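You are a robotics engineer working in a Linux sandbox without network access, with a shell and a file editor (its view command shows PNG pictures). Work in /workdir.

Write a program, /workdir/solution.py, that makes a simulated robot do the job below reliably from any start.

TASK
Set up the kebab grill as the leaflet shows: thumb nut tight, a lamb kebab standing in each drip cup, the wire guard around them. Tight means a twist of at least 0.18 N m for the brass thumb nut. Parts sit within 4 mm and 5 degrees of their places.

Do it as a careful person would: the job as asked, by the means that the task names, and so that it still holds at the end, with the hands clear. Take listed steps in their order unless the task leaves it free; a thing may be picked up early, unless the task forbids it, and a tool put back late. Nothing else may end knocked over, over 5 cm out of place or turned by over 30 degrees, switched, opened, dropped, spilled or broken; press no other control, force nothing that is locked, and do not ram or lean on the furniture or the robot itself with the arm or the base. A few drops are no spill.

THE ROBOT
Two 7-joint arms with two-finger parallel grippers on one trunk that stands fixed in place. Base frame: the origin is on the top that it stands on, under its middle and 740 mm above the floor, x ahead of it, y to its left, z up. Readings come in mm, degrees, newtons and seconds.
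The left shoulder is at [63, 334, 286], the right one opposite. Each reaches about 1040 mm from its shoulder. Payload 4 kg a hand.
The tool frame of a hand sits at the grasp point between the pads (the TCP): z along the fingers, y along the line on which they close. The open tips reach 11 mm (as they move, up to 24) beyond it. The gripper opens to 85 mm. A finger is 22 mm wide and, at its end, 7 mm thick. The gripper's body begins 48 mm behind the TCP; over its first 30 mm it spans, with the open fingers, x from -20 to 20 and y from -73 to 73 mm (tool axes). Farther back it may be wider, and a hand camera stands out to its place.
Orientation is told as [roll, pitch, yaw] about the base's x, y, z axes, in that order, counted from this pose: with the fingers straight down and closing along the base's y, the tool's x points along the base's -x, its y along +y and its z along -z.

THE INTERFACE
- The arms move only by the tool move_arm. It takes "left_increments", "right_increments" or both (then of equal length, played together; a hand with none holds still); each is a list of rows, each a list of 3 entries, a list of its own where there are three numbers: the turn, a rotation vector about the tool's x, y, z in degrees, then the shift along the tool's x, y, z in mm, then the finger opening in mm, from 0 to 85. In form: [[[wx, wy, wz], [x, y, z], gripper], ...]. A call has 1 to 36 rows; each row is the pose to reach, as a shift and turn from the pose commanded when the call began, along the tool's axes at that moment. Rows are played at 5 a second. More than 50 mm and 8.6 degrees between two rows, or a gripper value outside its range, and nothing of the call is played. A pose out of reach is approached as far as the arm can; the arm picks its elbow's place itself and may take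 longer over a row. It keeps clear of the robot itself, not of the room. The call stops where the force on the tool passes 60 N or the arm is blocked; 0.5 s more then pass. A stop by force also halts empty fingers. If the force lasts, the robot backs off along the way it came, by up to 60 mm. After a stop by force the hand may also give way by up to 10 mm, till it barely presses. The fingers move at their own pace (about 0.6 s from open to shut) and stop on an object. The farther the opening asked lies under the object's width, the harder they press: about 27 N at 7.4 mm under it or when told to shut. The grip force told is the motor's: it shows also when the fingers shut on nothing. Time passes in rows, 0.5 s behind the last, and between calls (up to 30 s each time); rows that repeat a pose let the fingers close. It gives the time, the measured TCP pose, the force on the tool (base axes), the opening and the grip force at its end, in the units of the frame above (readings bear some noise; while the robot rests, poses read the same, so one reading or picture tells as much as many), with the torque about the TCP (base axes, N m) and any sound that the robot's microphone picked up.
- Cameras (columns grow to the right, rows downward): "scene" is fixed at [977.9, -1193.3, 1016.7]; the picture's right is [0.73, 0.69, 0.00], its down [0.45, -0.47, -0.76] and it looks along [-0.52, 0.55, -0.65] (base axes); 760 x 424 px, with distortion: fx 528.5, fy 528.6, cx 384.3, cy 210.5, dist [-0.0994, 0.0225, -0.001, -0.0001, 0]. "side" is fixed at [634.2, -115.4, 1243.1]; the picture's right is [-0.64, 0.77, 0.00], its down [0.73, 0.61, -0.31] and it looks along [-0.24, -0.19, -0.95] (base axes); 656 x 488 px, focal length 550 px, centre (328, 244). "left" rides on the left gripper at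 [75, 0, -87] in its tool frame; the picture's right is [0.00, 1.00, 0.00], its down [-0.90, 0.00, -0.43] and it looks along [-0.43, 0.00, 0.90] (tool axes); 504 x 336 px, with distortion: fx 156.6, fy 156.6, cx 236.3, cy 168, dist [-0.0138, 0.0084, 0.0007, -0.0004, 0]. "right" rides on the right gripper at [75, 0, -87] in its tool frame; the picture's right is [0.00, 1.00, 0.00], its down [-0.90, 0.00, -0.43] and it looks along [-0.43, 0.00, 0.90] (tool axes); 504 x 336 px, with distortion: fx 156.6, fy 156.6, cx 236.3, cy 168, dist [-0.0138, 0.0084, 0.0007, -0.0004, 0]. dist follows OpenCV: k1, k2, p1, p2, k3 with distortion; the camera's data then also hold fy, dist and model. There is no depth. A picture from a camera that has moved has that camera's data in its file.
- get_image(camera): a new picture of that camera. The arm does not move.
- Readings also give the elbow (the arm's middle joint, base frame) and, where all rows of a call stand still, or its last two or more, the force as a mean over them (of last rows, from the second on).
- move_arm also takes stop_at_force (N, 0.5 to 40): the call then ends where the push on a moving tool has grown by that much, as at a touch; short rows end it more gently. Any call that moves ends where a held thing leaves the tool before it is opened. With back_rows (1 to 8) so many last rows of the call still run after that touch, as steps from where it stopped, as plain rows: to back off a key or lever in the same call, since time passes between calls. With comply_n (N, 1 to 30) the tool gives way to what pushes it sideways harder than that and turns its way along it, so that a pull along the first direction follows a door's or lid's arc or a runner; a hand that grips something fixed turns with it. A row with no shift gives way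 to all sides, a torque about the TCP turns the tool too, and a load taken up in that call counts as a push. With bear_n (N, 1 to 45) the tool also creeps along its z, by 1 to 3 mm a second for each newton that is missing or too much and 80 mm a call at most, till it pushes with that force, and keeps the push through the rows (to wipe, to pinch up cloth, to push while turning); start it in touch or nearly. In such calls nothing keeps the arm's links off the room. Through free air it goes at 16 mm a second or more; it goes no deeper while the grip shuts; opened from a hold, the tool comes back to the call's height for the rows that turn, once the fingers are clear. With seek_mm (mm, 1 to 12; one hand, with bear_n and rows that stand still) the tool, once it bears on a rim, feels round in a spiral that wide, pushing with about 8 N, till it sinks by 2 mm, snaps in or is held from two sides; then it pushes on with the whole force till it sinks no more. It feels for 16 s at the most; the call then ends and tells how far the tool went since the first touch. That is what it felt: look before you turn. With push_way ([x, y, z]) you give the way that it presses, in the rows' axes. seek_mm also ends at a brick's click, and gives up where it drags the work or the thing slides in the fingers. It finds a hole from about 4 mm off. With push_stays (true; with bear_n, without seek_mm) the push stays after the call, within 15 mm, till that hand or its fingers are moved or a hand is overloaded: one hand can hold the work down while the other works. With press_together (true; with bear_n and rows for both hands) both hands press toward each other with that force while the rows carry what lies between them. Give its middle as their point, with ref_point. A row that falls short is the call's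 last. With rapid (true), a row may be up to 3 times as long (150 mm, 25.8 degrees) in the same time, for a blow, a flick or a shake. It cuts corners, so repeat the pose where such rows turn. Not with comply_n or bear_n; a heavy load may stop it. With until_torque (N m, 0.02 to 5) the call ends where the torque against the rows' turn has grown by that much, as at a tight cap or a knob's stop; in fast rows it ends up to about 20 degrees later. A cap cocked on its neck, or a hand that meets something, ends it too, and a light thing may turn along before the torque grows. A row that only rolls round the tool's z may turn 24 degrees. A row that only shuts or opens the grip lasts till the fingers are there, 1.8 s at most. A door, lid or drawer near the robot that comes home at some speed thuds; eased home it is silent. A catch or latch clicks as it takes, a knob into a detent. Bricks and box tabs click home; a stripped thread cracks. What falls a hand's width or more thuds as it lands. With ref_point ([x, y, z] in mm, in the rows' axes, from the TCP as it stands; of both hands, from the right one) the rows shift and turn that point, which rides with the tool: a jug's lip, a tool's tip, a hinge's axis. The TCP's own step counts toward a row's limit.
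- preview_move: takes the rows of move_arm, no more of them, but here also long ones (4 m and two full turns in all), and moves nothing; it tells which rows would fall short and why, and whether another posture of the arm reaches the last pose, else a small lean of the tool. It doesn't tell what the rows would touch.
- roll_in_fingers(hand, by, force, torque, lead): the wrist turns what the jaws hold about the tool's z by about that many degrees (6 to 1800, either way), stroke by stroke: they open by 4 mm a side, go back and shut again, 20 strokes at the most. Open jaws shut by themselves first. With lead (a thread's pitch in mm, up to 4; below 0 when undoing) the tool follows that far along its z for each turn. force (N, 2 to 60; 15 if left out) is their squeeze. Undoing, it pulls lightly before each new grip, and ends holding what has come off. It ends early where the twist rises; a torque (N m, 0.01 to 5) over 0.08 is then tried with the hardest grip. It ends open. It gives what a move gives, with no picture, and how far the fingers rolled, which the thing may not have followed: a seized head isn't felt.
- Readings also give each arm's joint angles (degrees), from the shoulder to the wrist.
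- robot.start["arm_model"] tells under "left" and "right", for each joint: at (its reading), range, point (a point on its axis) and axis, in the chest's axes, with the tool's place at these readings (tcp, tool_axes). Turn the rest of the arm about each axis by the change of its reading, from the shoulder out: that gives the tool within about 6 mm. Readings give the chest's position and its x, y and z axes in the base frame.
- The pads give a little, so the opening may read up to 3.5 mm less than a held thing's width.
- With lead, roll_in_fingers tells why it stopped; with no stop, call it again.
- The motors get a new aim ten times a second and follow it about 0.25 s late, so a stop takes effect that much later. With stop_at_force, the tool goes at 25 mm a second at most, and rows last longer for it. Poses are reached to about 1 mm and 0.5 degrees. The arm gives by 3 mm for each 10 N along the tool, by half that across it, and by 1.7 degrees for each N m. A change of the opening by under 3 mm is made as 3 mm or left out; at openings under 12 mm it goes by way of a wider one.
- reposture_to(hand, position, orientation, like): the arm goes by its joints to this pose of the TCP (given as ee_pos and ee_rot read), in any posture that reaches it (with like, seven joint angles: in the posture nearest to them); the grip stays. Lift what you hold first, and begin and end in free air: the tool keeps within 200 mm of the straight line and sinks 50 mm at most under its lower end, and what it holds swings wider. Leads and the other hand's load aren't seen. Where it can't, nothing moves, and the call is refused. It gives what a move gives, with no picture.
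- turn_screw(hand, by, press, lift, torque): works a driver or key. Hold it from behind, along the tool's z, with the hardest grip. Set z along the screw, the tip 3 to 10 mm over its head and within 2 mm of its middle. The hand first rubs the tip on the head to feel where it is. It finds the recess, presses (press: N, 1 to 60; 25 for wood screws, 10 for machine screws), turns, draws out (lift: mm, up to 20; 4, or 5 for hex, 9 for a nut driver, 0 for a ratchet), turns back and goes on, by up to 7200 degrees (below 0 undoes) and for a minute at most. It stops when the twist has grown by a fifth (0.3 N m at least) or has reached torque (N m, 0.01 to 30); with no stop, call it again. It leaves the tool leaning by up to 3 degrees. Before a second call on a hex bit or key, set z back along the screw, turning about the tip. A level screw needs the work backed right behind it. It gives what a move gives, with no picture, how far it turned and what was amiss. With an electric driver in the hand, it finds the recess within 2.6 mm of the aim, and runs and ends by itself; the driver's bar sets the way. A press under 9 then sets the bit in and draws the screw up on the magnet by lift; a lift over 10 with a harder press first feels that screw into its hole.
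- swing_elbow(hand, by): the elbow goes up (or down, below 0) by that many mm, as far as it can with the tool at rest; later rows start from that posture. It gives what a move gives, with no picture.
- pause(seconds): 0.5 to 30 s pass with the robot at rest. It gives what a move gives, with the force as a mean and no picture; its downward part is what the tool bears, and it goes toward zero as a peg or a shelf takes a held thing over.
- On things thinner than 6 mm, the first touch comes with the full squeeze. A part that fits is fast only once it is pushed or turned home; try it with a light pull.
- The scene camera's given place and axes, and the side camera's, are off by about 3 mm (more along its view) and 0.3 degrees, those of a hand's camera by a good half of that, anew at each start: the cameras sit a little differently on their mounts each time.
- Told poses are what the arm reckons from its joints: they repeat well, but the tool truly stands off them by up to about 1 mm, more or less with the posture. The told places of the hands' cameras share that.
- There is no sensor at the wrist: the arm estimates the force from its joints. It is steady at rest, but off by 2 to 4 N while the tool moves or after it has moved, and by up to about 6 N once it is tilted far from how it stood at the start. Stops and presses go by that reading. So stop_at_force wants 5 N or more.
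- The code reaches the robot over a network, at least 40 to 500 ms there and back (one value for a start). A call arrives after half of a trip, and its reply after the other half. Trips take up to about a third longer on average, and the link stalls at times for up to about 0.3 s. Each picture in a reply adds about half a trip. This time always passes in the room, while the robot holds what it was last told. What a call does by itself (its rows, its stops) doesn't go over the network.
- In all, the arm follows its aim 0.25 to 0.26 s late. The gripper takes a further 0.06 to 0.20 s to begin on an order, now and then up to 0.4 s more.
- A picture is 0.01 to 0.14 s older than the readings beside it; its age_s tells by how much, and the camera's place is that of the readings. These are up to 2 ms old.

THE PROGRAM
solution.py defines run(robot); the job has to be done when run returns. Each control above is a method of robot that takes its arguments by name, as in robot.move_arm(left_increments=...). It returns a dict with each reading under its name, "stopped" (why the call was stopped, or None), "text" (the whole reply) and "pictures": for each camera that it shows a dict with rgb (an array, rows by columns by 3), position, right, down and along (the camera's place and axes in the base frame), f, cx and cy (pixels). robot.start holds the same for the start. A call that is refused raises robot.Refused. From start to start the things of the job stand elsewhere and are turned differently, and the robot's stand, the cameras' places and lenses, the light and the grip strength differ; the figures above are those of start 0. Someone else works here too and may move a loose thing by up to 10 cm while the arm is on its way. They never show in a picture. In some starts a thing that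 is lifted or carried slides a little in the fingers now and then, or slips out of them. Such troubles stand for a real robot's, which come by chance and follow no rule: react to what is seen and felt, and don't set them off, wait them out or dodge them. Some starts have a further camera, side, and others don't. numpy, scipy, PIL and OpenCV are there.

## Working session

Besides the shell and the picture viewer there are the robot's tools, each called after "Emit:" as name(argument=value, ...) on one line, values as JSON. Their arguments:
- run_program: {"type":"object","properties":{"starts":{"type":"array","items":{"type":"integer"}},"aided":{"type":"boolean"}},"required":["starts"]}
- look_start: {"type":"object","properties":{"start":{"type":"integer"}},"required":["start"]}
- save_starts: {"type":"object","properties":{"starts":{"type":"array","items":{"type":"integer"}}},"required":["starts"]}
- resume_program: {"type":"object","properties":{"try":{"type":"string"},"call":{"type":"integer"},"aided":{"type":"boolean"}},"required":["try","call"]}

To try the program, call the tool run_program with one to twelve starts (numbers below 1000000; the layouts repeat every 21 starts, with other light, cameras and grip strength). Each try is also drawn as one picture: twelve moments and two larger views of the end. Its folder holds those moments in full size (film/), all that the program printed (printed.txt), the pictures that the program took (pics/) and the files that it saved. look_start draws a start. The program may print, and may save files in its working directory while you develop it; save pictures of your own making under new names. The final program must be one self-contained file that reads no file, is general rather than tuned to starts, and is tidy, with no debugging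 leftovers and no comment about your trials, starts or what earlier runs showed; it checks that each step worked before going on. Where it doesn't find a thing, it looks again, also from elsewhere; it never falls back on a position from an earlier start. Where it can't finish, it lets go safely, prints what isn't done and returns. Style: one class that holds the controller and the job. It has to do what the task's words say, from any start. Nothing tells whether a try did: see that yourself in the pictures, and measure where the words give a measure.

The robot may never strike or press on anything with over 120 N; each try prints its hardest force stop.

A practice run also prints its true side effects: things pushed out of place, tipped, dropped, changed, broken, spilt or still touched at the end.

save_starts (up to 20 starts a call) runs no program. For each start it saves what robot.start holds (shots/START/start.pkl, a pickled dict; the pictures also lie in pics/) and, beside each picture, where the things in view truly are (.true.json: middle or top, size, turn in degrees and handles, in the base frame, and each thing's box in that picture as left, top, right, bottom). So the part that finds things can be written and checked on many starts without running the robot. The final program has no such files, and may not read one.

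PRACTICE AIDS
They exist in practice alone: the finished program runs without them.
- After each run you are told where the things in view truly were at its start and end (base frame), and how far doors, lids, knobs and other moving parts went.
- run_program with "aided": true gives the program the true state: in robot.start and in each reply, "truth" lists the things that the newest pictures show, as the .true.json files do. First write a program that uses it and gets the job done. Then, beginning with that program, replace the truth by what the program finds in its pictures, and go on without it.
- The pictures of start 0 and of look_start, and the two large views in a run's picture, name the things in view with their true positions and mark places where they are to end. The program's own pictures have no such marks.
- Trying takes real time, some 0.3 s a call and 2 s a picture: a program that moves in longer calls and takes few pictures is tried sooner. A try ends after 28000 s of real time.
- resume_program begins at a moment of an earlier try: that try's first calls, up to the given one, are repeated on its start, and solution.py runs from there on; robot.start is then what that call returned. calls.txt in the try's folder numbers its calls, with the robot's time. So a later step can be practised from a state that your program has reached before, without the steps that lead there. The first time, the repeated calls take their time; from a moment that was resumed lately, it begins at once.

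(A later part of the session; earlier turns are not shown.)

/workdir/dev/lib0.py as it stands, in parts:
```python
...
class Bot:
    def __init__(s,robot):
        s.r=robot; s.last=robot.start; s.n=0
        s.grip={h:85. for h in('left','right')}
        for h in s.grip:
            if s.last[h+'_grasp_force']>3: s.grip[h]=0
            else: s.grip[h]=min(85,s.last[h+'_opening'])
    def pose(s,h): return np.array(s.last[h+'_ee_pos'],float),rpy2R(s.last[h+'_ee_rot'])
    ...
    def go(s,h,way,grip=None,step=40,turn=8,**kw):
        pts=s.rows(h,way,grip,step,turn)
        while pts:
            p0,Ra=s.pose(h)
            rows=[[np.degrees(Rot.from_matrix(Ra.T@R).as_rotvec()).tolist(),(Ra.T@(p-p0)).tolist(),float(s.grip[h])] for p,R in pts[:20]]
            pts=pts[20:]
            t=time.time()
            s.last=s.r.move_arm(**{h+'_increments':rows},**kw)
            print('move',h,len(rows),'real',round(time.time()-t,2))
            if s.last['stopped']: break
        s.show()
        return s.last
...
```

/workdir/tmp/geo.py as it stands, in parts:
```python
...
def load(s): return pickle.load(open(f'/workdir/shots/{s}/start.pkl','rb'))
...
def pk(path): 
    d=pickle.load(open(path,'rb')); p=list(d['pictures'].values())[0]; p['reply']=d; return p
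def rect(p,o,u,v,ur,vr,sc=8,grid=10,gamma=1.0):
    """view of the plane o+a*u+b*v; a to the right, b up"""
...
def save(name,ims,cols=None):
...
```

View /workdir/tmp/a.png

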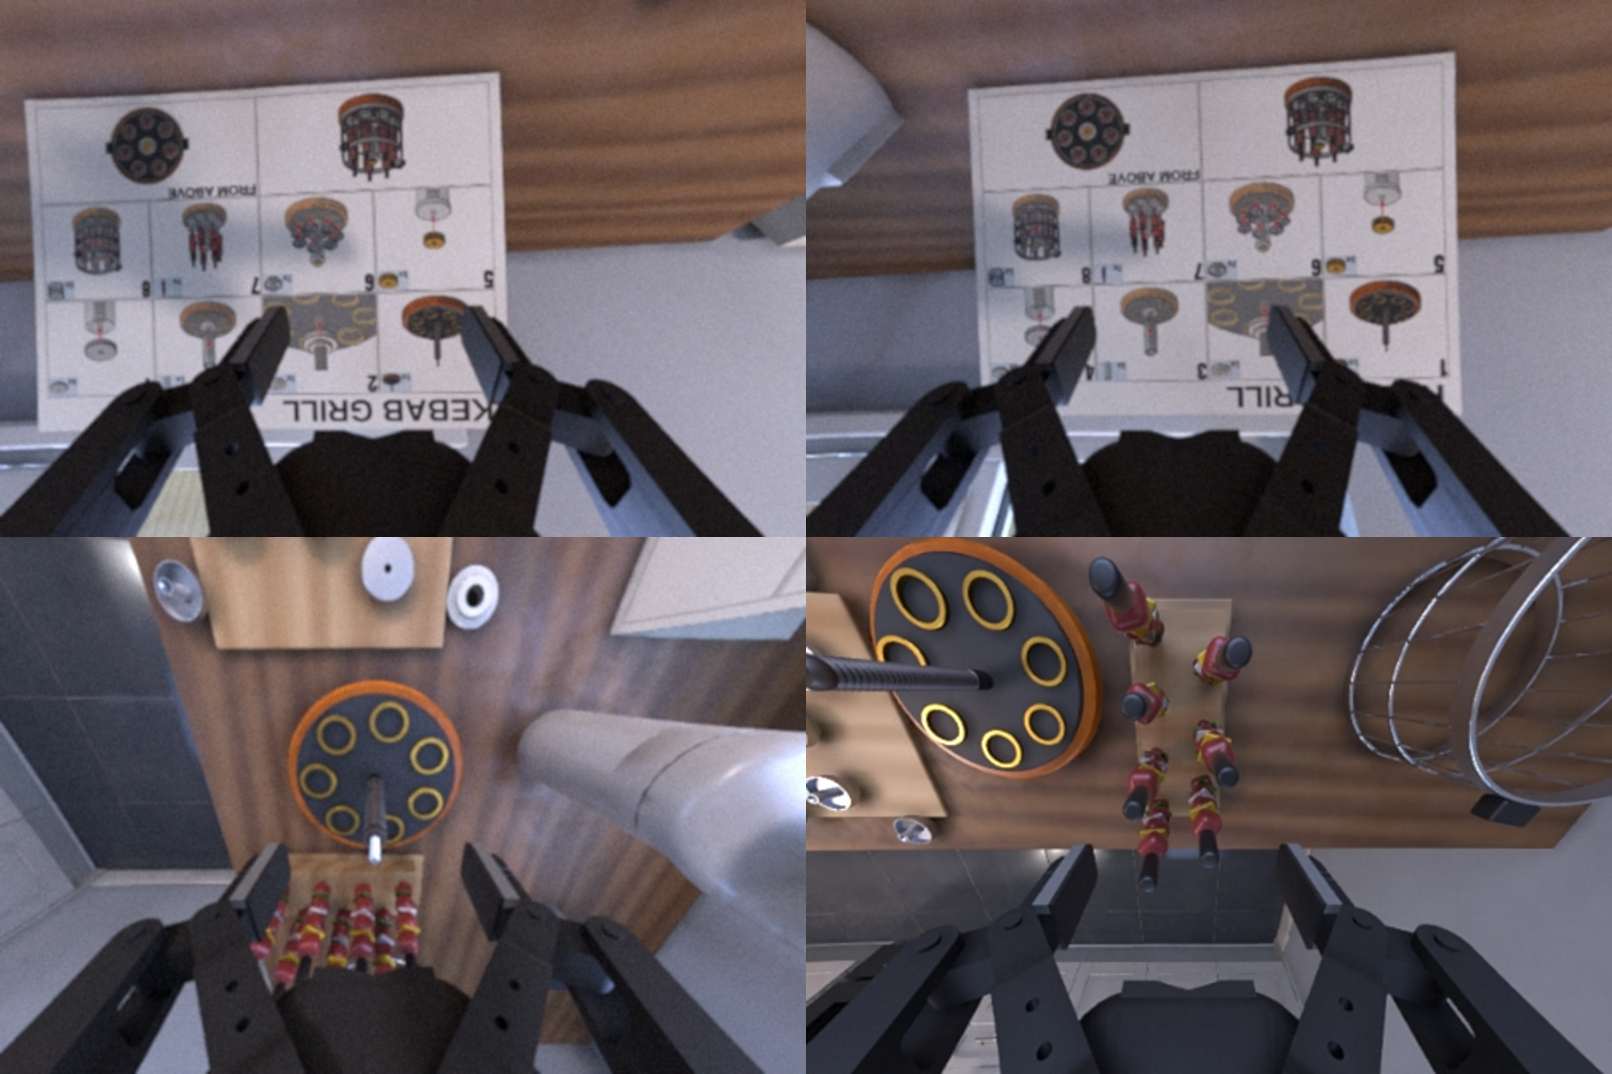

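```bash
cd /workdir; python - <<'E'
import sys; sys.path.insert(0,'tmp')
from geo import *
s=load(0)
print(s['arm_model']['right'])
for i in range(20):
    s=load(i); t=json.load(open(f'shots/{i}/pics/000_scene.true.json')) if False else None
    print(i,s['left_ee_pos'],s['left_ee_rot'],s['right_ee_pos'],s['right_ee_rot'],s['chest position'])
E
ls shots/0/pics; head -c 900 shots/0/pics/*scene.true.json; grep -n "guard" -A3 runs/006_start13/solution.py | head -30
```

```text
{'at': [-33.62, 22.96, 10.26, 86.61, -4.16, 70.74, -135.54], 'range': [[-175.0, 175.0], [-126.0, 126.0], [-175.0, 175.0], [2.0, 145.0], [-175.0, 175.0], [-117.0, 117.0], [-175.0, 175.0]], 'point': [[60.0, -330.0, -128.3], [57.0, -334.5, 0.0], [121.8, -385.2, 193.7], [194.5, -426.0, 387.0], [339.3, -559.3, 318.1], [410.8, -629.3, 283.2], [411.0, -629.4, 115.8]], 'axis': [[0.0, 0.0, 1.0], [0.5538, 0.8327, 0.0], [-0.3248, 0.216, -0.9208], [0.6814, 0.7286, -0.0695], [-0.6739, 0.6616, 0.3288], [0.7004, 0.7138, -0.0009], [-0.0002, 0.0014, 1.0]], 'slides': [False, False, False, False, False, False, False], 'tcp': [411.0, -629.6, -26.3], 'tool_axes': [[-1.0, -0.0001, -0.0002], [-0.0001, 1.0, -0.0014], [0.0002, -0.0014, -1.0]]}
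0 [536.3, -87.7, 282.9] [0.0, 0.1, 0.0] [410.9, -629.6, 259.4] [-0.1, 0.0, 0.0] [0.1, 0.2, 285.8]
1 [457.7, -42.7, 369.1] [0.0, 0.0, 0.0] [346.7, -523.1, 359.6] [0.0, -0.2, 0.0] [0.1, -0.0, 285.8]
2 [459.0, -21.5, 368.3] [0.1, 0.0, 0.0] [168.4, -662.6, 338.9] [0.0, 0.0, 0.0] [-0.1, -0.0, 285.7]
3 [459.3, 27.0, 368.7] [0.0, 0.0, 0.0] [438.0, -383.0, 290.0] [0.0, -0.1, -0.1] [-0.0, -0.0, 285.9]
4 [534.6, -93.9, 275.1] [0.0, 0.0, -0.1] [355.5, -516.2, 336.2] [0.0, 0.0, 0.0] [-0.2, -0.0, 285.6]
5 [457.6, -45.6, 368.8] [0.0, 0.0, 0.0] [418.2, -620.9, 269.1] [0.0, 0.0, 0.0] [-0.0, 0.0, 285.9]
6 [539.9, -62.3, 284.2] [0.0, 0.0, 0.0] [408.0, -575.0, 360.9] [0.0, 0.0, 0.0] [0.0, -0.2, 285.9]
7 [458.8, -29.4, 369.5] [0.0, -0.1, 0.0] [468.4, -589.2, 270.1] [0.0, -0.1, 0.0] [-0.2, -0.1, 285.9]
8 [543.1, -16.9, 305.8] [0.0, 0.0, 0.0] [66.9, -680.4, 343.5] [0.0, 0.0, 0.0] [-0.1, 0.1, 285.9]
9 [451.4, -91.1, 316.0] [-0.1, -0.1, 0.0] [397.1, -484.9, 297.2] [0.1, 0.0, 0.0] [-0.0, -0.2, 285.8]
10 [540.3, -52.9, 287.0] [0.0, 0.0, -0.1] [378.8, -489.4, 312.5] [0.0, 0.0, 0.0] [0.0, 0.0, 285.7]
11 [447.7, 104.4, 297.7] [0.0, 0.0, 0.0] [476.4, -261.2, 291.9] [-0.1, -0.1, 0.1] [-0.0, 0.1, 285.9]
12 [72.1, 805.5, 298.2] [0.1, 0.1, -0.1] [371.3, 61.1, 238.3] [0.0, 0.0, -0.2] [-0.1, 0.1, 285.8]
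13 [452.9, -84.6, 290.6] [-0.1, -0.1, 0.0] [452.5, -517.9, 281.8] [0.0, 0.0, 0.0] [-0.0, -0.2, 285.8]
14 [368.8, -74.7, 343.6] [0.0, 0.0, 0.0] [410.9, -630.0, 314.3] [0.0, 0.0, 0.0] [-0.1, -0.1, 285.6]
15 [459.6, -16.2, 369.3] [-0.1, 0.0, 0.0] [446.9, -468.7, 337.1] [0.0, 0.0, 0.0] [-0.0, -0.0, 285.9]
16 [168.4, 662.8, 356.6] [0.0, 0.0, 0.0] [375.8, 11.8, 302.0] [0.0, 0.0, -0.1] [-0.1, -0.1, 285.7]
17 [536.3, -87.1, 277.6] [0.0, 0.0, 0.0] [70.3, -805.9, 269.2] [0.0, 0.0, 0.0] [-0.0, -0.0, 286.0]
18 [455.8, -62.5, 368.7] [0.0, 0.0, 0.0] [439.1, -610.7, 303.3] [0.0, 0.0, 0.0] [0.1, -0.0, 285.8]
19 [452.5, -82.8, 287.7] [0.0, 0.0, 0.0] [451.5, -602.2, 267.5] [0.0, -0.1, -0.2] [-0.0, -0.1, 285.8]
000_left.json
000_left.png
000_left.true.json
000_right.json
000_right.png
000_right.true.json
000_scene.json
000_scene.png
000_scene.true.json
000_side.json
000_side.png
000_side.true.json
{"time_s": 0.0, "things": [{"name": "orange grill base", "centre": [245.0, -250.0, 102.0], "size": [214.0, 214.0, 204.0], "yaw": 90.0, "tilt": 0, "foot_top_z": [0.0, 204.0], "box": [392, 154, 459, 234]}, {"name": "ceramic ring", "centre": [215.0, -429.0, 19.0], "size": [52.0, 49.0, 17.0], "yaw": 90.0, "tilt": 0, "foot_top_z": [10.0, 27.0], "box": [363, 225, 382, 240]}, {"name": "glass tube", "centre": [215.0, -651.0, 75.0], "size": [46.0, 46.0, 130.0], "yaw": 90.0, "tilt": 0, "foot_top_z": [10.0, 140.0], "box": [298, 234, 321, 284]}, {"name": "tube cap", "centre": [141.0, -486.0, 7.0], "size": [50.0, 48.0, 14.0], "yaw": -152.0, "tilt": 0, "foot_top_z": [0.0, 14.0], "box": [330, 225, 341, 239]}, {"name": "drip cup", "centre": [381.0, -707.0, 18.0], "size": [47.0, 45.0, 34.0], "yaw": 43.0, "tilt": 6, "foot_top_z": [-2.0, 39.0], "box": [330, 315, 350, 334]}, {"name": "lamb kebab", "centre":55:    b.snap('left','guard_a')
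56-    b.go('left',[([300,200,280],ori(180,0))])
57:    b.snap('left','guard_b')
58-    b.go('left',[([460,200,280],ori(180,25))])
59:    b.snap('left','guard_c')
60-    b.go('left',[([460,200,380],ori(180,0))])
```

```bash
mkdir -p /workdir/dev/src; cd /workdir/dev/src; cat > 0_head.py <<'E'
"""Set up the kebab grill as its leaflet shows.

Lengths are in mm and angles in degrees. Poses are 4x4 frames in the robot's base frame. A part's
frame has its origin in the middle of its foot and z along its axis.
"""
from types import SimpleNamespace as Item

import cv2
import numpy as np
from scipy import ndimage, optimize
from scipy.spatial.transform import Rotation

HANDS = ('left', 'right')
UP = np.array([0., 0., 1.])

# The robot.
UPPER_ARM, FOREARM, WRIST = 420.8, 314.4, 309.4
PAD_HALF, FINGER_LINK = 11., 57.15

# The grill.
BASE_RADIUS, PLATE_Z, STUD_Z = 107., 44., 204.
SEATS, SEAT_CIRCLE, SEAT_RADIUS, SEAT_Z = 7, 68.5, 18.3, 52.

# Each kind of part as a stack of cylinders (radius, from, to).
SHAPES = {
    'ring': [(25., 0., 10.), (16.75, 10., 17.)],
    'tube': [(23., 0., 130.)],
    'cap': [(17.5, 0., 6.), (25., 6., 14.)],
    'nut': [(7.5, 0., 4.), (14.5, 4., 16.)],
    'cup': [(15., 0., 8.), (23., 8., 20.), (6.5, 20., 34.)],
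    'kebab': [(2.25, 0., 36.), (13.5, 36., 141.), (6.3, 141., 180.)],
    'guard': [(100., 0., 148.)],
}


class KebabGrill:
    """The controller of the two arms and the job that they do."""

E
cat > 1_motion.py <<'E'
    # ---------------------------------------------------------------- frames

    @staticmethod
    def frame(position=(0., 0., 0.), axes=np.eye(3)):
        position, axes = np.asarray(position, float), np.asarray(axes, float)
        out = np.zeros(np.broadcast_shapes(position.shape[:-1], axes.shape[:-2]) + (4, 4))
        out[..., :3, :3], out[..., :3, 3], out[..., 3, 3] = axes, position, 1.
        return out

    @staticmethod
    def shifted(pose, by):
        by = np.asarray(by, float)
        out = pose + np.zeros(by.shape[:-1] + (4, 4))
        out[..., :3, 3] += by
        return out

    @staticmethod
    def turn(vector):
        vector = np.asarray(vector, float)
        matrices = Rotation.from_rotvec(vector.reshape(-1, 3), degrees=True).as_matrix()
        return matrices.reshape(vector.shape[:-1] + (3, 3))

    @classmethod
    def spin(cls, angle):
        return cls.turn(np.multiply.outer(angle, UP))

    @staticmethod
    def swing(start, end):
        """The shortest turn from one direction to another, as a rotation vector."""
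        normal = np.cross(start, end)
        size = np.linalg.norm(normal, axis=-1, keepdims=True)
        angle = np.degrees(np.arctan2(size, np.sum(start * end, -1, keepdims=True)))
        return np.where(size > 1e-9, normal / np.maximum(size, 1e-9), [1., 0., 0.]) * angle

    @staticmethod
    def flat(angle):
        angle = np.radians(angle)
        return np.stack([np.cos(angle), np.sin(angle), np.zeros_like(angle)], -1)

    @staticmethod
    def bearing(vector):
        return np.degrees(np.arctan2(vector[..., 1], vector[..., 0]))

    @staticmethod
    def wrap(angle, period=360.):
        return (angle + period / 2) % period - period / 2

    @staticmethod
    def apply(pose, points):
        return points @ np.swapaxes(pose[..., :3, :3], -1, -2) + pose[..., None, :3, 3]

    @classmethod
    def facing(cls, heading, tilt=0.):
        """Tool axes with the camera toward `heading`; the wrist leans that way by `tilt`."""
        lean = cls.turn(np.multiply.outer(tilt, [0., -1., 0.]))
        return cls.spin(heading) @ np.diag([1., -1., -1.]) @ lean

    @classmethod
    def line(cls, start, end, step=45., turn=8.):
        """Poses on the straight way to `end`, without `start`."""
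        shift = end[:3, 3] - start[:3, 3]
        vector = Rotation.from_matrix(start[:3, :3].T @ end[:3, :3]).as_rotvec(degrees=True)
        count = int(np.ceil(max(np.linalg.norm(shift) / step, np.linalg.norm(vector) / turn, 1.)))
        share = np.arange(1, count + 1)[:, None] / count
        return cls.frame(start[:3, 3] + share * shift, start[:3, :3] @ cls.turn(share * vector))

    # ---------------------------------------------------------------- the arms

    def pose(self, hand):
        axes = Rotation.from_euler('xyz', self.now[hand + '_ee_rot'], degrees=True).as_matrix()
        return self.frame(self.now[hand + '_ee_pos'], axes @ np.diag([-1., 1., -1.]))

    def posture(self, hand, poses):
        """The elbow-up posture of tool poses, with `slack`, its least distance to a joint limit."""
        x, z = poses[..., :3, 0], poses[..., :3, 2]
        wrist = poses[..., :3, 3] - WRIST * z - self.shoulder[hand]
        span, radius = np.linalg.norm(wrist, axis=-1), np.hypot(wrist[..., 0], wrist[..., 1])
        azimuth = self.bearing(wrist)
        out = self.flat(azimuth)
        cosine = (span ** 2 + UPPER_ARM ** 2 - FOREARM ** 2) / (2 * span * UPPER_ARM)
        rise = np.arctan2(wrist[..., 2], radius) + np.arccos(np.clip(cosine, -1, 1))
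        elbow = UPPER_ARM * (np.cos(rise)[..., None] * out + np.sin(rise)[..., None] * UP)
        fore = (wrist - elbow) / np.linalg.norm(wrist - elbow, axis=-1, keepdims=True)
        normal, side = np.cross(fore, z), np.cross(UP, out)
        across = np.cross(z, normal)

        def angle(start, end, about):
            return np.degrees(np.arctan2(np.sum(np.cross(start, end) * about, -1), np.sum(start * end, -1)))

        bend = np.degrees(np.arccos(np.clip(np.sum(fore * z, -1), -1, 1)))
        twist, roll = angle(side, normal, fore), angle(across, x, z)
        slack = np.min([(span - 250) / 3, (724 - span) / 2, (radius - 110) / 3, bend - 14, 113 - bend,
                        115 - abs(twist), (150 - abs(roll)) / 2, (135 - abs(azimuth)) / 2], axis=0)
        return Item(slack=slack, roll=roll, elbow=elbow + self.shoulder[hand], wrist=wrist + self.shoulder[hand])

    @staticmethod
    def tip_reach(opening):
        """How far the finger tips stand beyond the TCP."""
        return np.sqrt(FINGER_LINK ** 2 - (opening / 2 - 6.) ** 2) - 33.2

    @classmethod
    def hand_points(cls, opening):
        """Points on the outside of the gripper, its camera and the wrist, in the tool frame."""
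        def box(x, y, z, step):
            grid = np.stack(np.meshgrid(*[np.linspace(a, b, int(np.ceil((b - a) / step)) + 1)
                                          for a, b in (x, y, z)], indexing='ij'), -1)
            inner = np.zeros(grid.shape[:3], bool)
            inner[1:-1, 1:-1, 1:-1] = True
            return grid[~inner]

        tip, half = cls.tip_reach(opening), opening / 2
        finger = np.vstack([box((-11, 11), (half, half + 6.5), (tip - 7, tip), 11.),
                            box((-11, 11), (half, half + 13.5), (tip - 42, tip - 7), 14.),
                            box((-14, 14), (half + 3, half + 31), (tip - 62, tip - 46), 16.)])
        wide = 61 + 12 * np.sqrt(opening / 85)
        drums = [np.c_[r * cls.flat(np.arange(0, 360, 22.5))[:, :2], np.full(16, z)]
                 for r, z in ((38, -100), (38, -120), (46, -142), (46, -175), (46, -210), (46, -250), (50, -300))]
        return np.vstack([finger, finger * [1, -1, 1], box((-20, 20), (-wide, wide), (-90, -48), 15.),
                          box((62, 98), (-24, 24), (-118, -83), 18.), box((38, 62), (-16, 16), (-125, -105), 20.),
                          box((-56, -31), (-22, 22), (-125, -82), 15.), box((46, 85), (-45, 45), (-190, -145), 23.),
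                          *drums])

    @classmethod
    def part_points(cls, kind):
        """Points on the outside of a part, in its own frame."""
        rings = []
        for radius, low, high in SHAPES[kind]:
            around = radius * cls.flat(np.linspace(0, 360, int(max(4, radius / 3)) + 2, endpoint=False))
            rings += [around + z * UP for z in np.linspace(low, high, int((high - low) / 40) + 2)]
        return np.vstack(rings)

    def body_points(self, hand):
        """The hand as it is now, with what it holds."""
        points, load = self.hand_points(self.gap[hand]), self.load[hand]
        if load is None:
            return points
        return np.vstack([points, self.apply(load.hold, self.part_points(load.kind))])

    @staticmethod
    def distance(points, posts):
        """For each group of points, the least distance to upright cylinders (x, y, radius, from, to)."""
        low, high = points.min(axis=(0, 1)), points.max(axis=(0, 1))
        least = np.full(len(points), 60., np.float32)
        x, y, z = np.moveaxis(points.astype(np.float32), -1, 0).copy()
        for px, py, radius, bottom, top in np.asarray(posts, np.float32):
            reach = radius + 60
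            if low[0] - reach < px < high[0] + reach and low[1] - reach < py < high[1] + reach and low[2] < top + 60:
                side = np.sqrt((x - px) ** 2 + (y - py) ** 2) - radius
                least = np.minimum(least, np.maximum(side, np.maximum(z - top, bottom - z)).min(axis=1))
        return least

    def clearance(self, hand, poses, points, posts):
        """How far the given tool points and the forearm stay from the posts, for each pose."""
        arm = self.posture(hand, poses)
        share = np.linspace(0, 1, 5)[:, None]
        fore = arm.wrist[:, None] + share * (arm.elbow - arm.wrist)[:, None]
        thick = np.array(posts) + [0, 0, 48, -48, 48]
        own = np.hypot(*(thick[:, :2] - self.shoulder[hand][:2]).T) < 1
        return np.minimum(self.distance(self.apply(poses, points), posts), self.distance(fore, thick[~own]))

    def robot_posts(self, hand):
        """The robot's columns and pole and the other arm, as posts."""
        other = HANDS[hand == 'left']
        pose = self.pose(other)
        joints = [self.shoulder[other], np.array(self.now[other + '_elbow']), pose[:3, 3] - WRIST * pose[:3, 2], pose[:3, 3]]
        posts = [(*self.shoulder[side][:2], 62., -1., 350.) for side in HANDS]
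        posts += [(0., 0., 50., -1., 1500.), (60., 0., 50., -1., 120.)]
        for start, end, radius in zip(joints, joints[1:], (60., 60., 100.)):
            for x, y, z in np.linspace(start, end, 6):
                posts.append((x, y, radius, z - 60, z + 60))
        return posts

    def polar(self, hand, pose):
        """A tool pose as azimuth, radius and height about the arm's column, two leans and a spin."""
        offset = pose[:3, 3] - self.shoulder[hand]
        azimuth = self.bearing(offset)
        axes = self.spin(-azimuth) @ pose[:3, :3]
        lean = self.swing(-UP, axes[:, 2])
        roll = self.posture(hand, pose).roll
        spin = self.wrap(self.bearing(self.turn(-lean) @ axes[:, 0]) + roll) - roll
        return np.array([azimuth, np.hypot(*offset[:2]), pose[2, 3], lean[0], lean[1], spin])

    def sweep(self, hand, knots):
        """Tool poses, one a row, through knots given as by `polar`."""
        pieces = []
        for start, end in zip(knots, knots[1:]):
            change = end - start
            length = np.linalg.norm([np.radians(change[0]) * max(start[1], end[1]), change[1], change[2]])
            angle = abs(change[0] + change[5]) + np.hypot(*change[3:5]) + abs(change[0]) * np.sin(
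                np.radians(max(np.hypot(*start[3:5]), np.hypot(*end[3:5]))))
            count = int(np.ceil(max(length / 44, angle / 8.2) - 1e-3))
            pieces.append(start + np.arange(1, count + 1)[:, None] / max(count, 1) * change)
        way = np.vstack(pieces + [knots[-1]])
        position = self.shoulder[hand] * [1, 1, 0] + way[:, 1:2] * self.flat(way[:, 0]) + way[:, 2:3] * UP
        lean = self.turn(np.c_[way[:, 3:5], np.zeros(len(way))])
        return self.frame(position, self.spin(way[:, 0]) @ lean @ self.facing(way[:, 5]))

    def route(self, hand, goal, skip=None):
        """The shortest of a family of ways to `goal` that keeps within reach and clear of everything."""
        start = self.aim[hand]
        first, last = self.polar(hand, start), self.polar(hand, goal)
        points, posts = self.body_points(hand), self.posts(hand, skip)
        ends = np.array([start, goal])
        slack = min(0., self.posture(hand, ends).slack.min() - 3)
        room = np.minimum(self.clearance(hand, ends, points, posts) - 2, 22.)

        def raised(knot, height, radius=None):
            knot = knot.copy()
            knot[2] = max(knot[2], height)
            if radius:
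                knot[1], knot[3:5] = radius, 0.
            return knot

        ways = []
        for height in (0., 160., 240., 290., 350., 420., 480.):
            for rise in (1., .5, 0.):
                for sink in (1., .5, 0.):
                    up = raised(first, first[2] + rise * (height - first[2]))
                    down = raised(last, last[2] + sink * (height - last[2]))
                    middles = [[], [raised((first + last) / 2, height)]]
                    for radius in (380., 500.):
                        middles += [[raised((first + last) / 2, height, radius)],
                                    [raised(first, height, radius), raised(last, height, radius)]]
                    ways += [np.array([first, up, *middle, down, last]) for middle in middles]
        weights = np.array([7., 1., 1., 5., 5., 3.])
        ways = {tuple(np.round(way, 1).ravel()): way for way in ways}.values()
        for knots in sorted(ways, key=lambda way: np.linalg.norm(np.diff(way, axis=0) * weights, axis=1).sum()):
            poses = self.sweep(hand, knots)
            if self.posture(hand, poses).slack.min() < slack:
                continue
            away = np.linalg.norm(poses[:, None, :3, 3] - ends[:, :3, 3], axis=-1)
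            needed = np.minimum((room + np.maximum(away - 150, 0) / 5).min(axis=1), 22.)
            low = self.apply(poses, points)[..., 2].min(axis=1)
            if low.min() >= min(low[0], low[-1], 40.) - 1 and np.all(self.clearance(hand, poses, points, posts) >= needed):
                return poses
        return None

    def play(self, hand, poses, **options):
        """Send tool poses as rows. Returns why the arm stopped, or None."""
        for first in range(0, len(poses), 20):
            rows = poses[first:first + 20]
            steps = np.linalg.inv(self.aim[hand]) @ rows
            turns = Rotation.from_matrix(steps[:, :3, :3]).as_rotvec(degrees=True)
            increments = [[turn.tolist(), step[:3, 3].tolist(), float(self.opening[hand])]
                          for turn, step in zip(turns, steps)]
            self.now = self.robot.move_arm(**{hand + '_increments': increments}, **options)
            reached = self.pose(hand)
            followed = np.linalg.norm(reached[:3, 3] - rows[-1, :3, 3]) < 4 and not self.now['stopped']
            self.aim[hand] = rows[-1] if followed else reached
            if self.now['stopped']:
                return self.now['stopped']
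        return None

    def move(self, hand, goal, step=45., **options):
        return self.play(hand, self.line(self.aim[hand], goal, step), **options)

    def fingers(self, hand, opening):
        """Open or shut the fingers and return the gap between them."""
        self.opening[hand] = opening
        self.play(hand, np.array([self.aim[hand]] * 3))
        self.gap[hand] = float(np.clip(self.now[hand + '_opening'], 0, 85))
        return self.now[hand + '_opening']

    def settle(self, hand, goal, within=.35, tries=3):
        """Trim the tool's measured pose toward `goal`."""
        for _ in range(tries):
            pose = self.pose(hand)
            error = goal[:3, 3] - pose[:3, 3]
            if np.hypot(*error[:2]) < within:
                return
            self.move(hand, self.shifted(self.aim[hand], error))

    def travel(self, hand, goal, skip=None):
        poses = self.route(hand, goal, skip)
        if poses is None:
            raise RuntimeError(f'no clear way for the {hand} hand')
        stopped = self.play(hand, poses)
        if stopped:
            raise RuntimeError(f'the {hand} hand was stopped on its way: {stopped}')
        if np.linalg.norm(self.pose(hand)[:3, 3] - goal[:3, 3]) > 8:
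            raise RuntimeError(f'the {hand} hand did not get there')

E
cd /workdir; python - <<'E'
import numpy as np
for o in (0,12,30,50,85): print(o, np.sqrt(57.15**2-(o/2-6)**2)-33.2)
E
```

```text
0 23.63416666055727
12 23.949999999999996
30 23.236889531582086
50 20.69918830557655
85 10.77581721810295
```

```bash
cd /workdir/dev/src; python - <<'E'
s=open('0_head.py').read()
s=s.replace('''    'guard': [(100., 0., 148.)],
}
''','''    'guard': [(100., 0., 148.)],
}
# How each is gripped: height of the pads' lowest corner over the foot, length of the contact above
# it, finger gap before the grip, width in the grip, and how high it starts over its place.
GRIPS = {
    'ring': Item(low=2.5, length=8., gap=68., width=50., drop=175.),
    'tube': Item(low=98., length=30., gap=68., width=46., drop=168.),
    'cap': Item(low=3.5, length=14., gap=68., width=50., drop=45.),
    'nut': Item(low=4.5, length=12., gap=50., width=29., drop=35.),
    'cup': Item(low=22., length=12., gap=32., width=13., drop=45.),
    'kebab': Item(low=148., length=32., gap=34., width=12.5, drop=45.),
}
''')
open('0_head.py','w').write(s)
E
cat > 2_plan.py <<'E'
    # ---------------------------------------------------------------- planning grips

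    def part_posts(self, part):
        foot, axis = part.pose[:3, 3], part.pose[:3, 2]
        lean = np.hypot(*axis[:2])
        posts = []
        for radius, low, high in SHAPES[part.kind]:
            count = int(lean * (high - low) / 10) + 1
            for along in low + (np.arange(count) + .5) * (high - low) / count:
                x, y, z = foot + along * axis
                half = (high - low) / count / 2
                posts.append((x, y, radius + half * lean / 2, -1., z + half * abs(axis[2]) + radius * lean))
        if part.kind == 'guard':
            posts += [(*(foot + side * 104 * part.pose[:3, 0])[:2], 19., -1., foot[2] + 148) for side in (-1, 1)]
        return posts

    def posts(self, hand, skip=None):
        """Everything that stands about, as upright cylinders (x, y, radius, from, to)."""
        posts = self.robot_posts(hand) + self.fixtures
        if self.grill is not None:
            x, y = self.grill[:2]
            posts += [(x, y, BASE_RADIUS, -1., PLATE_Z - 6), (x, y, 8.5, -1., 178.), (x, y, 3., -1., STUD_Z)]
            posts += [(*seat[:2], 21., -1., SEAT_Z) for seat in self.seats()]
        for part in self.parts:
            if part is not skip and not any(part is load for load in self.load.values()):
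                posts += self.part_posts(part)
        return posts

    def seats(self):
        return self.grill + SEAT_CIRCLE * self.flat(self.front + np.arange(SEATS) * 360 / SEATS)

    def floor(self, points, grow=0.):
        """The height of the top, or of the board on it, under the given points."""
        if self.board is None:
            return np.zeros(points.shape[:-1])
        local = (points - self.board.middle) @ self.spin(self.board.yaw)
        return np.where(np.all(abs(local[..., :2]) < self.board.half + grow, -1), 10., 0.)

    def grip_frame(self, kind, tilt, rise=0.):
        """The tool in a part's frame, the camera toward x, leaning by `tilt`."""
        grip, angle = GRIPS[kind], np.radians(max(abs(tilt), .01))
        middle, slope = (grip.length - rise) / 2, np.tan(angle)
        corner = -(max(-middle / slope, middle * slope - 2 * PAD_HALF / np.cos(angle)) + middle * slope) / 2
        tip = [np.copysign(1, tilt) * (corner - PAD_HALF * np.cos(angle)), 0., grip.low + rise + PAD_HALF * np.sin(angle)]
        axes = self.facing(0., tilt)
        return self.frame(tip - self.tip_reach(grip.width) * axes[:, 2], axes)

    def around(self, pose, local, step=10.):
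        """A frame given in a round part's frame, turned to all sides about the part's axis."""
        return pose @ self.frame(axes=self.spin(np.arange(0., 360., step))) @ local

    def rate(self, hand, poses, lifts, points, posts):
        """How well the tool can come straight down to each pose; under 0 it can't."""
        way = self.shifted(poses[:, None], np.multiply.outer(lifts, UP))
        slack = self.posture(hand, way).slack.min(axis=1)
        score = np.where(slack < 0, slack - 50, slack)
        good = np.flatnonzero(slack >= 0)
        if len(good):
            room = self.clearance(hand, way[good].reshape(-1, 4, 4), points, posts).reshape(len(good), -1).min(axis=1)
            low = self.apply(poses[good], points)
            room = np.where((low[..., 2] - self.floor(low, 3.)).min(axis=1) < 1., -5., room)
            score[good] = np.minimum(np.minimum(slack[good], 12.), room - 2) + .05 * (
                np.minimum(slack[good], 30.) + np.minimum(room, 30.)) * (room > 2)
        return score

    def grip_points(self, kind, gap=None):
        grip = GRIPS[kind]
        return np.vstack([self.hand_points(gap or grip.gap), self.hand_points(grip.width)[:150]])

    def best_pick(self, hand, part, local):
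        poses = self.around(part.pose, local)
        score = self.rate(hand, poses, [0., 20., 45., 75.], self.grip_points(part.kind), self.posts(hand, part))
        return score.max(), poses[score.argmax()]

    def best_put(self, hand, part, local, goal):
        poses = self.around(goal, local)
        grip = GRIPS[part.kind]
        lifts = np.linspace(0., grip.drop, 4)
        score = self.rate(hand, poses, lifts, self.grip_points(part.kind, grip.width + 12), self.posts(hand, part))
        return score.max(), poses[score.argmax()]

    def plan(self, part, goal, tilts, hands=HANDS):
        """The best hand, grip and two tool poses that take `part` to `goal`, or None."""
        best = None
        for tilt in tilts:
            for hand in hands:
                for rise in (0., 2.5):
                    local = self.grip_frame(part.kind, tilt, rise)
                    cost = .08 * abs(tilt - tilts[0]) + rise
                    if best and best.score > 15 - cost:
                        continue
                    take, pick = self.best_pick(hand, part, local)
                    if take < 0:
                        continue
                    leave, put = self.best_put(hand, part, local, goal)
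                    score = min(take, leave) + .1 * max(take, leave) - cost
                    if leave >= 0 and (best is None or score > best.score):
                        best = Item(score=score, hand=hand, tilt=tilt, local=local, pick=pick, put=put)
        return best

E
cat > /workdir/dev/build.py <<'E'
import glob,sys
s=''.join(open(f).read() for f in sorted(glob.glob('/workdir/dev/src/*.py')))
open('/workdir/dev/grill.py','w').write(s)
E
cat > /workdir/dev/aid.py <<'E'
"""dev helpers: truth based state, logging"""
import numpy as np, pickle, time, sys
from grill import *
KIND={'ceramic ring':'ring','glass tube':'tube','tube cap':'cap','drip cup':'cup','lamb kebab':'kebab'}
HEIGHT={'ring':17,'tube':130,'cap':14,'cup':34,'kebab':180}
np.set_printoptions(precision=2,suppress=True,linewidth=200)
class Aid(KebabGrill):
    def __init__(s,robot):
        s.robot=robot; s.now=robot.start
        s.shoulder={'left':np.array([60,330,285.8]),'right':np.array([60,-330,285.8])}
        s.aim={h:s.pose(h) for h in HANDS}
        s.gap={h:min(85,s.now[h+'_opening']) for h in HANDS}
        s.opening={h:(0. if s.now[h+'_grasp_force']>3 else s.gap[h]) for h in HANDS}
        s.load={h:None for h in HANDS}
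        s.parts=[];s.fixtures=[];s.board=None;s.grill=None;s.front=0.
    def from_truth(s,truth):
        for t in truth:
            c=np.array(t['centre'],float)
            if 'base' in t['name']: s.grill=c*[1,1,0]; s.front=t['yaw']-90
            else:
                k=KIND[t['name']]
                if t['tilt']>60:
                    ax=s.flat(t['yaw']); P=s.frame(c-ax*65,s.turn(s.swing(UP,ax)))
                else: P=s.frame(c-UP*HEIGHT[k]/2)
                s.parts.append(Item(kind=k,pose=P,tilt=t['tilt'],placed=False))
    def log(s,tag,h):
        L=s.now
        print(f"[{L['time']:.1f}] {tag} {h[0]} p={L[h+'_ee_pos']} r={L[h+'_ee_rot']} F={L[h+'_force']} T={L[h+'_torque']} op={L[h+'_opening']} gf={L[h+'_grasp_force']} q={L[h+'_joint angles']} stop={L['stopped']}")
    def snap(s,cam,tag):
        r=s.robot.get_image(camera=cam)
        pickle.dump(dict(s.now,pictures=r["pictures"],truth=r.get("truth")),open(f"{tag}.pkl","wb"))
        return r
E
cd /workdir; python dev/build.py; cat > tmp/t4.py <<'E'
import sys,time,json,pickle
sys.path.insert(0,'/workdir/dev')
from aid import *
def truth(i):
    out={}
    for c in ('scene','side','left','right'):
        for t in json.load(open(f'/workdir/shots/{i}/pics/000_{c}.true.json'))['things']: out[(t['name'],tuple(t['centre']))]=t
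    return list(out.values())
for i in map(int,sys.argv[1:]):
    st=pickle.load(open(f'/workdir/shots/{i}/start.pkl','rb'))
    a=Aid(Item(start=st)); a.from_truth(truth(i)); a.robot_posts=lambda h,f=a.robot_posts:f(h)[:4]
    G=a.grill; print('start',i,G)
    def f(kind,goal,tilts,n=0):
        p=[p for p in a.parts if p.kind==kind and not p.placed]
        if not p: return
        p=p[0]; t=time.time()
        pl=a.plan(p,a.frame(goal),tilts)
        print('  ',kind,p.pose[:3,3],p.tilt,'->',None if pl is None else (pl.hand,round(pl.score,1),pl.tilt,round(a.bearing(pl.pick[:3,0])),round(a.bearing(pl.put[:3,0]))),round(time.time()-t,1))
        p.pose=a.frame(goal);p.placed=True
    f('ring',G+UP*44,[40,44,-54,-58])
    f('tube',G+UP*54,[0,15,-15,30,-30])
    f('cap',G+UP*178,[0,15,-15,30,-30])
    for s_ in a.seats(): f('cup',s_+UP*44,[15,22,30,38,-30,-38])
    for s_ in a.seats(): f('kebab',s_+UP*52,[0,15,-15,30,-30])
E
python tmp/t4.py 0 1 5 12
```

```text
start 0 [ 245. -250.    0.]
   ring [ 215.  -429.    10.5] 0 -> ('right', np.float64(9.7), 40, -50, -50) 0.1
   tube [ 215. -651.   10.] 0 -> ('right', np.float64(14.2), 15, 0, 80) 0.0
   cap [ 141. -486.    0.] 0 -> ('right', np.float64(1.0), 15, -60, 20) 0.2
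   cup [ 381. -707.    1.] 6 -> ('right', np.float64(15.7), 15, 0, 0) 0.0
   cup [ 418. -583.   10.] 0 -> ('right', np.float64(13.9), 15, 0, 40) 0.1
   cup [ 375. -503.   10.] 0 -> ('right', np.float64(10.0), 30, 0, 130) 0.3
   cup [ 455. -317.    0.] 0 -> ('right', np.float64(9.1), 38, 60, 110) 0.4
   cup [ 298. -682.   10.] 0 -> None 0.2
   cup [ 131. -666.    0.] 0 -> ('right', np.float64(14.1), 30, 0, -40) 0.1
   kebab [383. -79.  10.] 2 -> ('left', np.float64(15.6), 0, -30, -10) 0.0
   kebab [323. -82.  10.] 1 -> ('left', np.float64(15.7), 0, 0, -100) 0.0
   kebab [263. -79.  10.] 2 -> ('left', np.float64(16.2), 0, -150, -50) 0.0
   kebab [207. -83.  10.] 2 -> ('left', np.float64(16.1), 0, -130, 0) 0.0
   kebab [357. -31.  10.] 2 -> ('left', np.float64(15.1), 0, 0, 30) 0.0
   kebab [297. -27.  10.] 2 -> ('right', np.float64(15.5), 0, 0, 110) 0.1
start 1 [ 295. -300.    0.]
   ring [ 194.  -484.     0.5] 0 -> ('right', np.float64(9.7), 40, 0, -50) 0.1
   tube [ 186. -611.    0.] 0 -> ('right', np.float64(15.1), 0, 40, -100) 0.0
   cap [ 282. -503.   10.] 0 -> ('right', np.float64(1.9), 15, -40, 20) 0.2
   cup [ 400. -792.    0.] 0 -> ('right', np.float64(15.7), 15, 0, 0) 0.0
   cup [ 463. -644.   10.] 0 -> ('right', np.float64(13.9), 15, 0, 40) 0.1
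   cup [ 425. -553.   10.] 0 -> ('right', np.float64(4.2), 30, 10, 130) 0.2
   cup [ 487. -486.    1.] 6 -> ('right', np.float64(7.9), 38, 50, 110) 0.2
   cup [ 296. -703.   10.] 0 -> ('right', np.float64(10.5), 38, 10, -80) 0.2
   cup [ 246. -794.    0.] 0 -> ('right', np.float64(15.1), 22, 0, -50) 0.1
   kebab [ 433. -129.   10.] 2 -> ('right', np.float64(16.1), 0, -30, 0) 0.0
   kebab [ 373. -132.   10.] 1 -> ('right', np.float64(15.7), 0, 0, 80) 0.0
   kebab [ 313. -129.   10.] 2 -> ('left', np.float64(16.0), 0, -150, -50) 0.0
   kebab [ 257. -133.   10.] 2 -> ('left', np.float64(15.5), 0, -130, 0) 0.0
   kebab [407. -81.  10.] 2 -> ('right', np.float64(15.5), 0, 0, 50) 0.0
   kebab [347. -77.  10.] 2 -> ('right', np.float64(16.0), 0, 0, -70) 0.0
start 5 [245.   0.   0.]
   ring [ 215.  -179.    10.5] 0 -> ('right', np.float64(9.9), 40, -20, -50) 0.2
   tube [ 274. -487.    0.] 0 -> ('right', np.float64(15.7), 0, -150, 30) 0.0
   cap [ 152. -268.    2.] 7 -> ('left', np.float64(1.7), 15, 60, -110) 0.2
   cup [ 401. -390.   10.] 0 -> ('right', np.float64(15.7), 15, 0, 0) 0.0
   cup [ 372. -493.    0.] 0 -> ('right', np.float64(13.9), 15, 0, 40) 0.1
   cup [ 375. -253.   10.] 0 -> ('right', np.float64(15.0), 22, 0, 140) 0.2
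   cup [ 436. -151.    4.] 26 -> ('right', np.float64(11.8), 15, 0, 130) 0.3
   cup [ 279. -397.   10.] 0 -> ('left', np.float64(15.0), 22, 60, -100) 0.1
   cup [ 176. -341.   10.] 0 -> ('left', np.float64(15.6), 15, 30, -100) 0.0
   kebab [383. 171.  10.] 2 -> ('left', np.float64(16.1), 0, -30, 0) 0.0
   kebab [323. 168.  10.] 1 -> ('left', np.float64(15.7), 0, 0, -100) 0.0
   kebab [263. 171.  10.] 2 -> ('left', np.float64(16.1), 0, 30, -50) 0.0
   kebab [207. 167.  10.] 2 -> ('left', np.float64(15.8), 0, 60, 0) 0.0
   kebab [357. 219.  10.] 2 -> ('left', np.float64(16.2), 0, 0, -130) 0.0
   kebab [297. 223.  10.] 2 -> ('left', np.float64(16.1), 0, 70, -70) 0.0
start 12 [245. 600.   0.]
   ring [215.  421.   10.5] 0 -> ('left', np.float64(9.8), 40, -20, -50) 0.1
   tube [307.  56.  22.] 90 -> None 0.2
   cap [176. 334.  10.] 0 -> ('left', np.float64(0.6), 30, 0, -60) 0.1
   cup [351. 197.  10.] 0 -> ('left', np.float64(15.7), 15, -80, 0) 0.0
   cup [375. 273.  10.] 0 -> ('left', np.float64(13.8), 15, -50, 40) 0.1
   cup [375. 347.  10.] 0 -> ('left', np.float64(15.0), 22, 20, 140) 0.1
   cup [437. 369.   1.] 6 -> ('left', np.float64(15.4), 15, 0, 150) 0.0
   cup [328. 127.   0.] 0 -> ('left', np.float64(13.3), 30, 0, 140) 0.2
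   cup [295. 273.  10.] 0 -> ('left', np.float64(14.3), 22, 0, -50) 0.1
   kebab [383. 771.  10.] 2 -> ('left', np.float64(16.1), 0, -30, 0) 0.0
   kebab [323. 768.  10.] 1 -> ('left', np.float64(15.7), 0, 0, 80) 0.0
   kebab [263. 771.  10.] 2 -> ('left', np.float64(16.2), 0, 30, 130) 0.0
   kebab [207. 767.  10.] 2 -> ('left', np.float64(16.2), 0, 50, 0) 0.0
   kebab [357. 819.  10.] 2 -> ('left', np.float64(16.2), 0, 0, 50) 0.0
   kebab [297. 823.  10.] 2 -> ('left', np.float64(16.1), 0, 0, 110) 0.0
```

```bash
cd /workdir; python - <<'E'
import sys; sys.path.insert(0,'tmp')
from geo import *
p=pk('runs/004_start1/nut.pkl'); print(p['position'],p['reply']['right_ee_pos'])
c=np.array(p['reply']['right_ee_pos']);
a=rect(p,[c[0],c[1],16],[1,0,0],[0,1,0],(-60,60),(-60,60),5,10)
g=pk('runs/004_start1/guard1.pkl'); print(g['position'])
b=rect(g,[290,200,148],[1,0,0],[0,1,0],(-150,150),(-150,150),2,20)
save('tmp/a.png',[a,b])
E
```

```text
[ 400.5 -690.2  170. ] [475.4, -690.5, 82.5]
[331.  101.  400.3]
```

View /workdir/tmp/a.png

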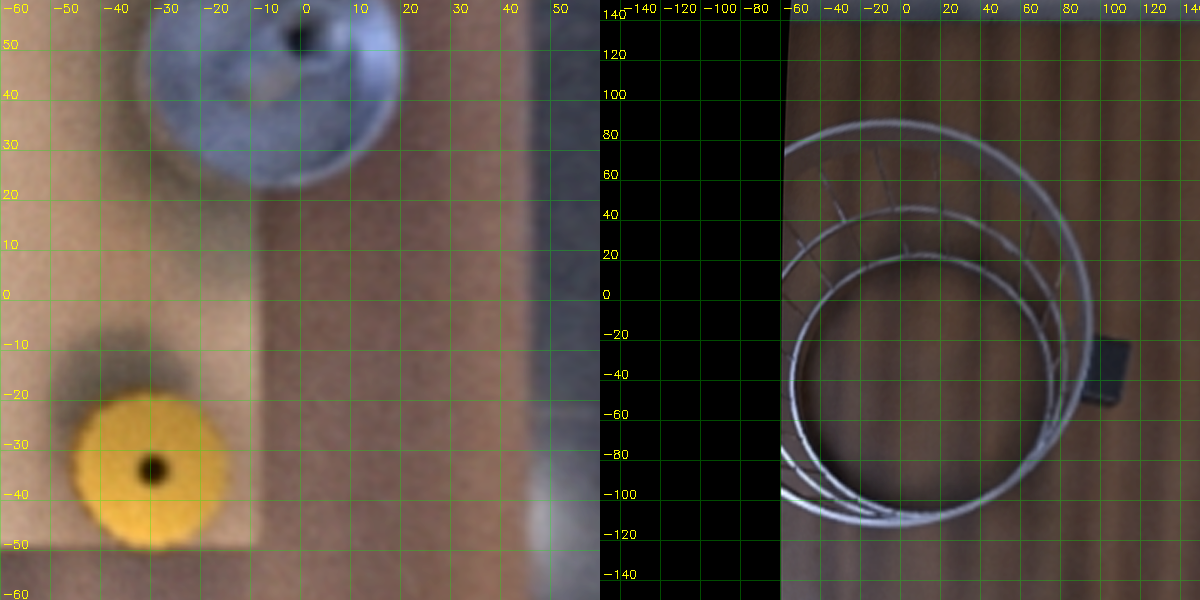

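```bash
cd /workdir; python - <<'E'
s=open('dev/src/2_plan.py').read()
s=s.replace('''        score = self.rate(hand, poses, lifts, self.grip_points(part.kind, grip.width + 12), self.posts(hand, part))
''','''        posts = np.array(self.posts(hand, part))
        under = (np.hypot(*(posts[:, :2] - goal[:2, 3]).T) < 5) & (posts[:, 2] > 15)
        posts[under, 4] = np.minimum(posts[under, 4], goal[2, 3] - 12)
        score = self.rate(hand, poses, lifts, self.grip_points(part.kind, grip.width + 12), posts)
''')
open('dev/src/2_plan.py','w').write(s)
E
python dev/build.py
cat >> dev/aid.py <<'E'
    def take(s,part,pl):
        h=pl.hand; s.opening[h]=s.gap[h]=GRIPS[part.kind].gap
        s.travel(h,s.shifted(pl.pick,UP*75))
        s.move(h,s.shifted(pl.pick,UP*25)); s.settle(h,s.shifted(pl.pick,UP*25))
        s.move(h,s.shifted(s.aim[h],-UP*25),stop_at_force=8); s.log('down',h)
        s.fingers(h,0); s.log('shut',h)
        part.hold=np.linalg.inv(s.pose(h))@part.pose
        part.hold=np.linalg.inv(s.pose(h))@s.frame(part.pose[:3,3]-s.pose(h)[:3,1]*np.dot(part.pose[:3,3]-s.pose(h)[:3,3],s.pose(h)[:3,1]),part.pose[:3,:3])
        s.load[h]=part
        s.move(h,s.shifted(s.aim[h],UP*75)); s.log('up',h)
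    def over(s,part,pl,goal,up=None):
        h=pl.hand
        _,put=s.best_put(h,part,np.linalg.inv(part.hold),s.frame(goal))
        up=up or GRIPS[part.kind].drop
        s.travel(h,s.shifted(put,UP*up)); s.settle(h,s.shifted(put,UP*up)); s.log('over',h)
        return put
    def leave(s,part,h,up=60):
        part.pose=s.pose(h)@part.hold; print('left at',part.pose[:3,3]); part.placed=True
        s.fingers(h,GRIPS[part.kind].width+12); s.load[h]=None
        s.move(h,s.shifted(s.aim[h],UP*up)); s.log('away',h)
    def one(s,kind): return [p for p in s.parts if p.kind==kind and not p.placed][0]
E
cat > solution.py <<'E'
import sys
def run(robot):
    sys.path.insert(0,'/workdir/dev')
    from aid import Aid,np,UP,GRIPS,Item
    a=Aid(robot); a.from_truth(robot.start['truth']); G=a.grill
    print([(p.kind,p.pose[:3,3]) for p in a.parts])
    a.parts.append(Item(kind='nut',pose=a.frame([443,-722.2,10]),placed=False))
    a.parts.append(Item(kind='guard',pose=a.frame([283,189,0],a.spin(-13)),placed=False))
    a.travel('left',a.frame([420,200,420],a.facing(-20.)))
    p=a.one('ring'); pl=a.plan(p,a.frame(G+UP*44),[40,44,-54,-58]); h=pl.hand
    a.take(p,pl); a.snap(h,'ring_held')
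    put=a.over(p,pl,G+UP*44); a.snap(h,'ring_over')
    for z in (140,110,60,15):
        a.move(h,a.shifted(put,UP*z),stop_at_force=12); a.log(f'ring {z}',h)
        if a.now['stopped']: break
    a.move(h,a.shifted(a.aim[h],-UP*20),step=2,stop_at_force=7); a.log('ring down',h); a.snap(h,'ring_down')
    a.leave(p,h,180)
    p=a.one('tube'); pl=a.plan(p,a.frame(G+UP*54),[0,15,-15]); h=pl.hand
    a.take(p,pl); a.snap(h,'tube_held')
    put=a.over(p,pl,G+UP*54); a.snap(h,'tube_over')
    a.move(h,a.shifted(put,UP*15),stop_at_force=10); a.log('tube 15',h);a.snap(h,'tube_15')
    a.move(h,a.shifted(a.aim[h],-UP*20),step=2,stop_at_force=7); a.log('tube down',h)
    a.leave(p,h,80); a.snap(h,'tube_done')
    p=a.one('cap'); pl=a.plan(p,a.frame(G+UP*178),[0,15,-15]); h=pl.hand; print(pl.tilt)
    a.take(p,pl); a.snap(h,'cap_held')
    put=a.over(p,pl,G+UP*178,35); a.snap(h,'cap_over')
    a.move(h,a.shifted(a.aim[h],-UP*40),step=2,stop_at_force=6); a.log('cap down',h)
    print('cap foot',(a.pose(h)@p.hold)[:3,3])
E
```

```text
(no output)
```

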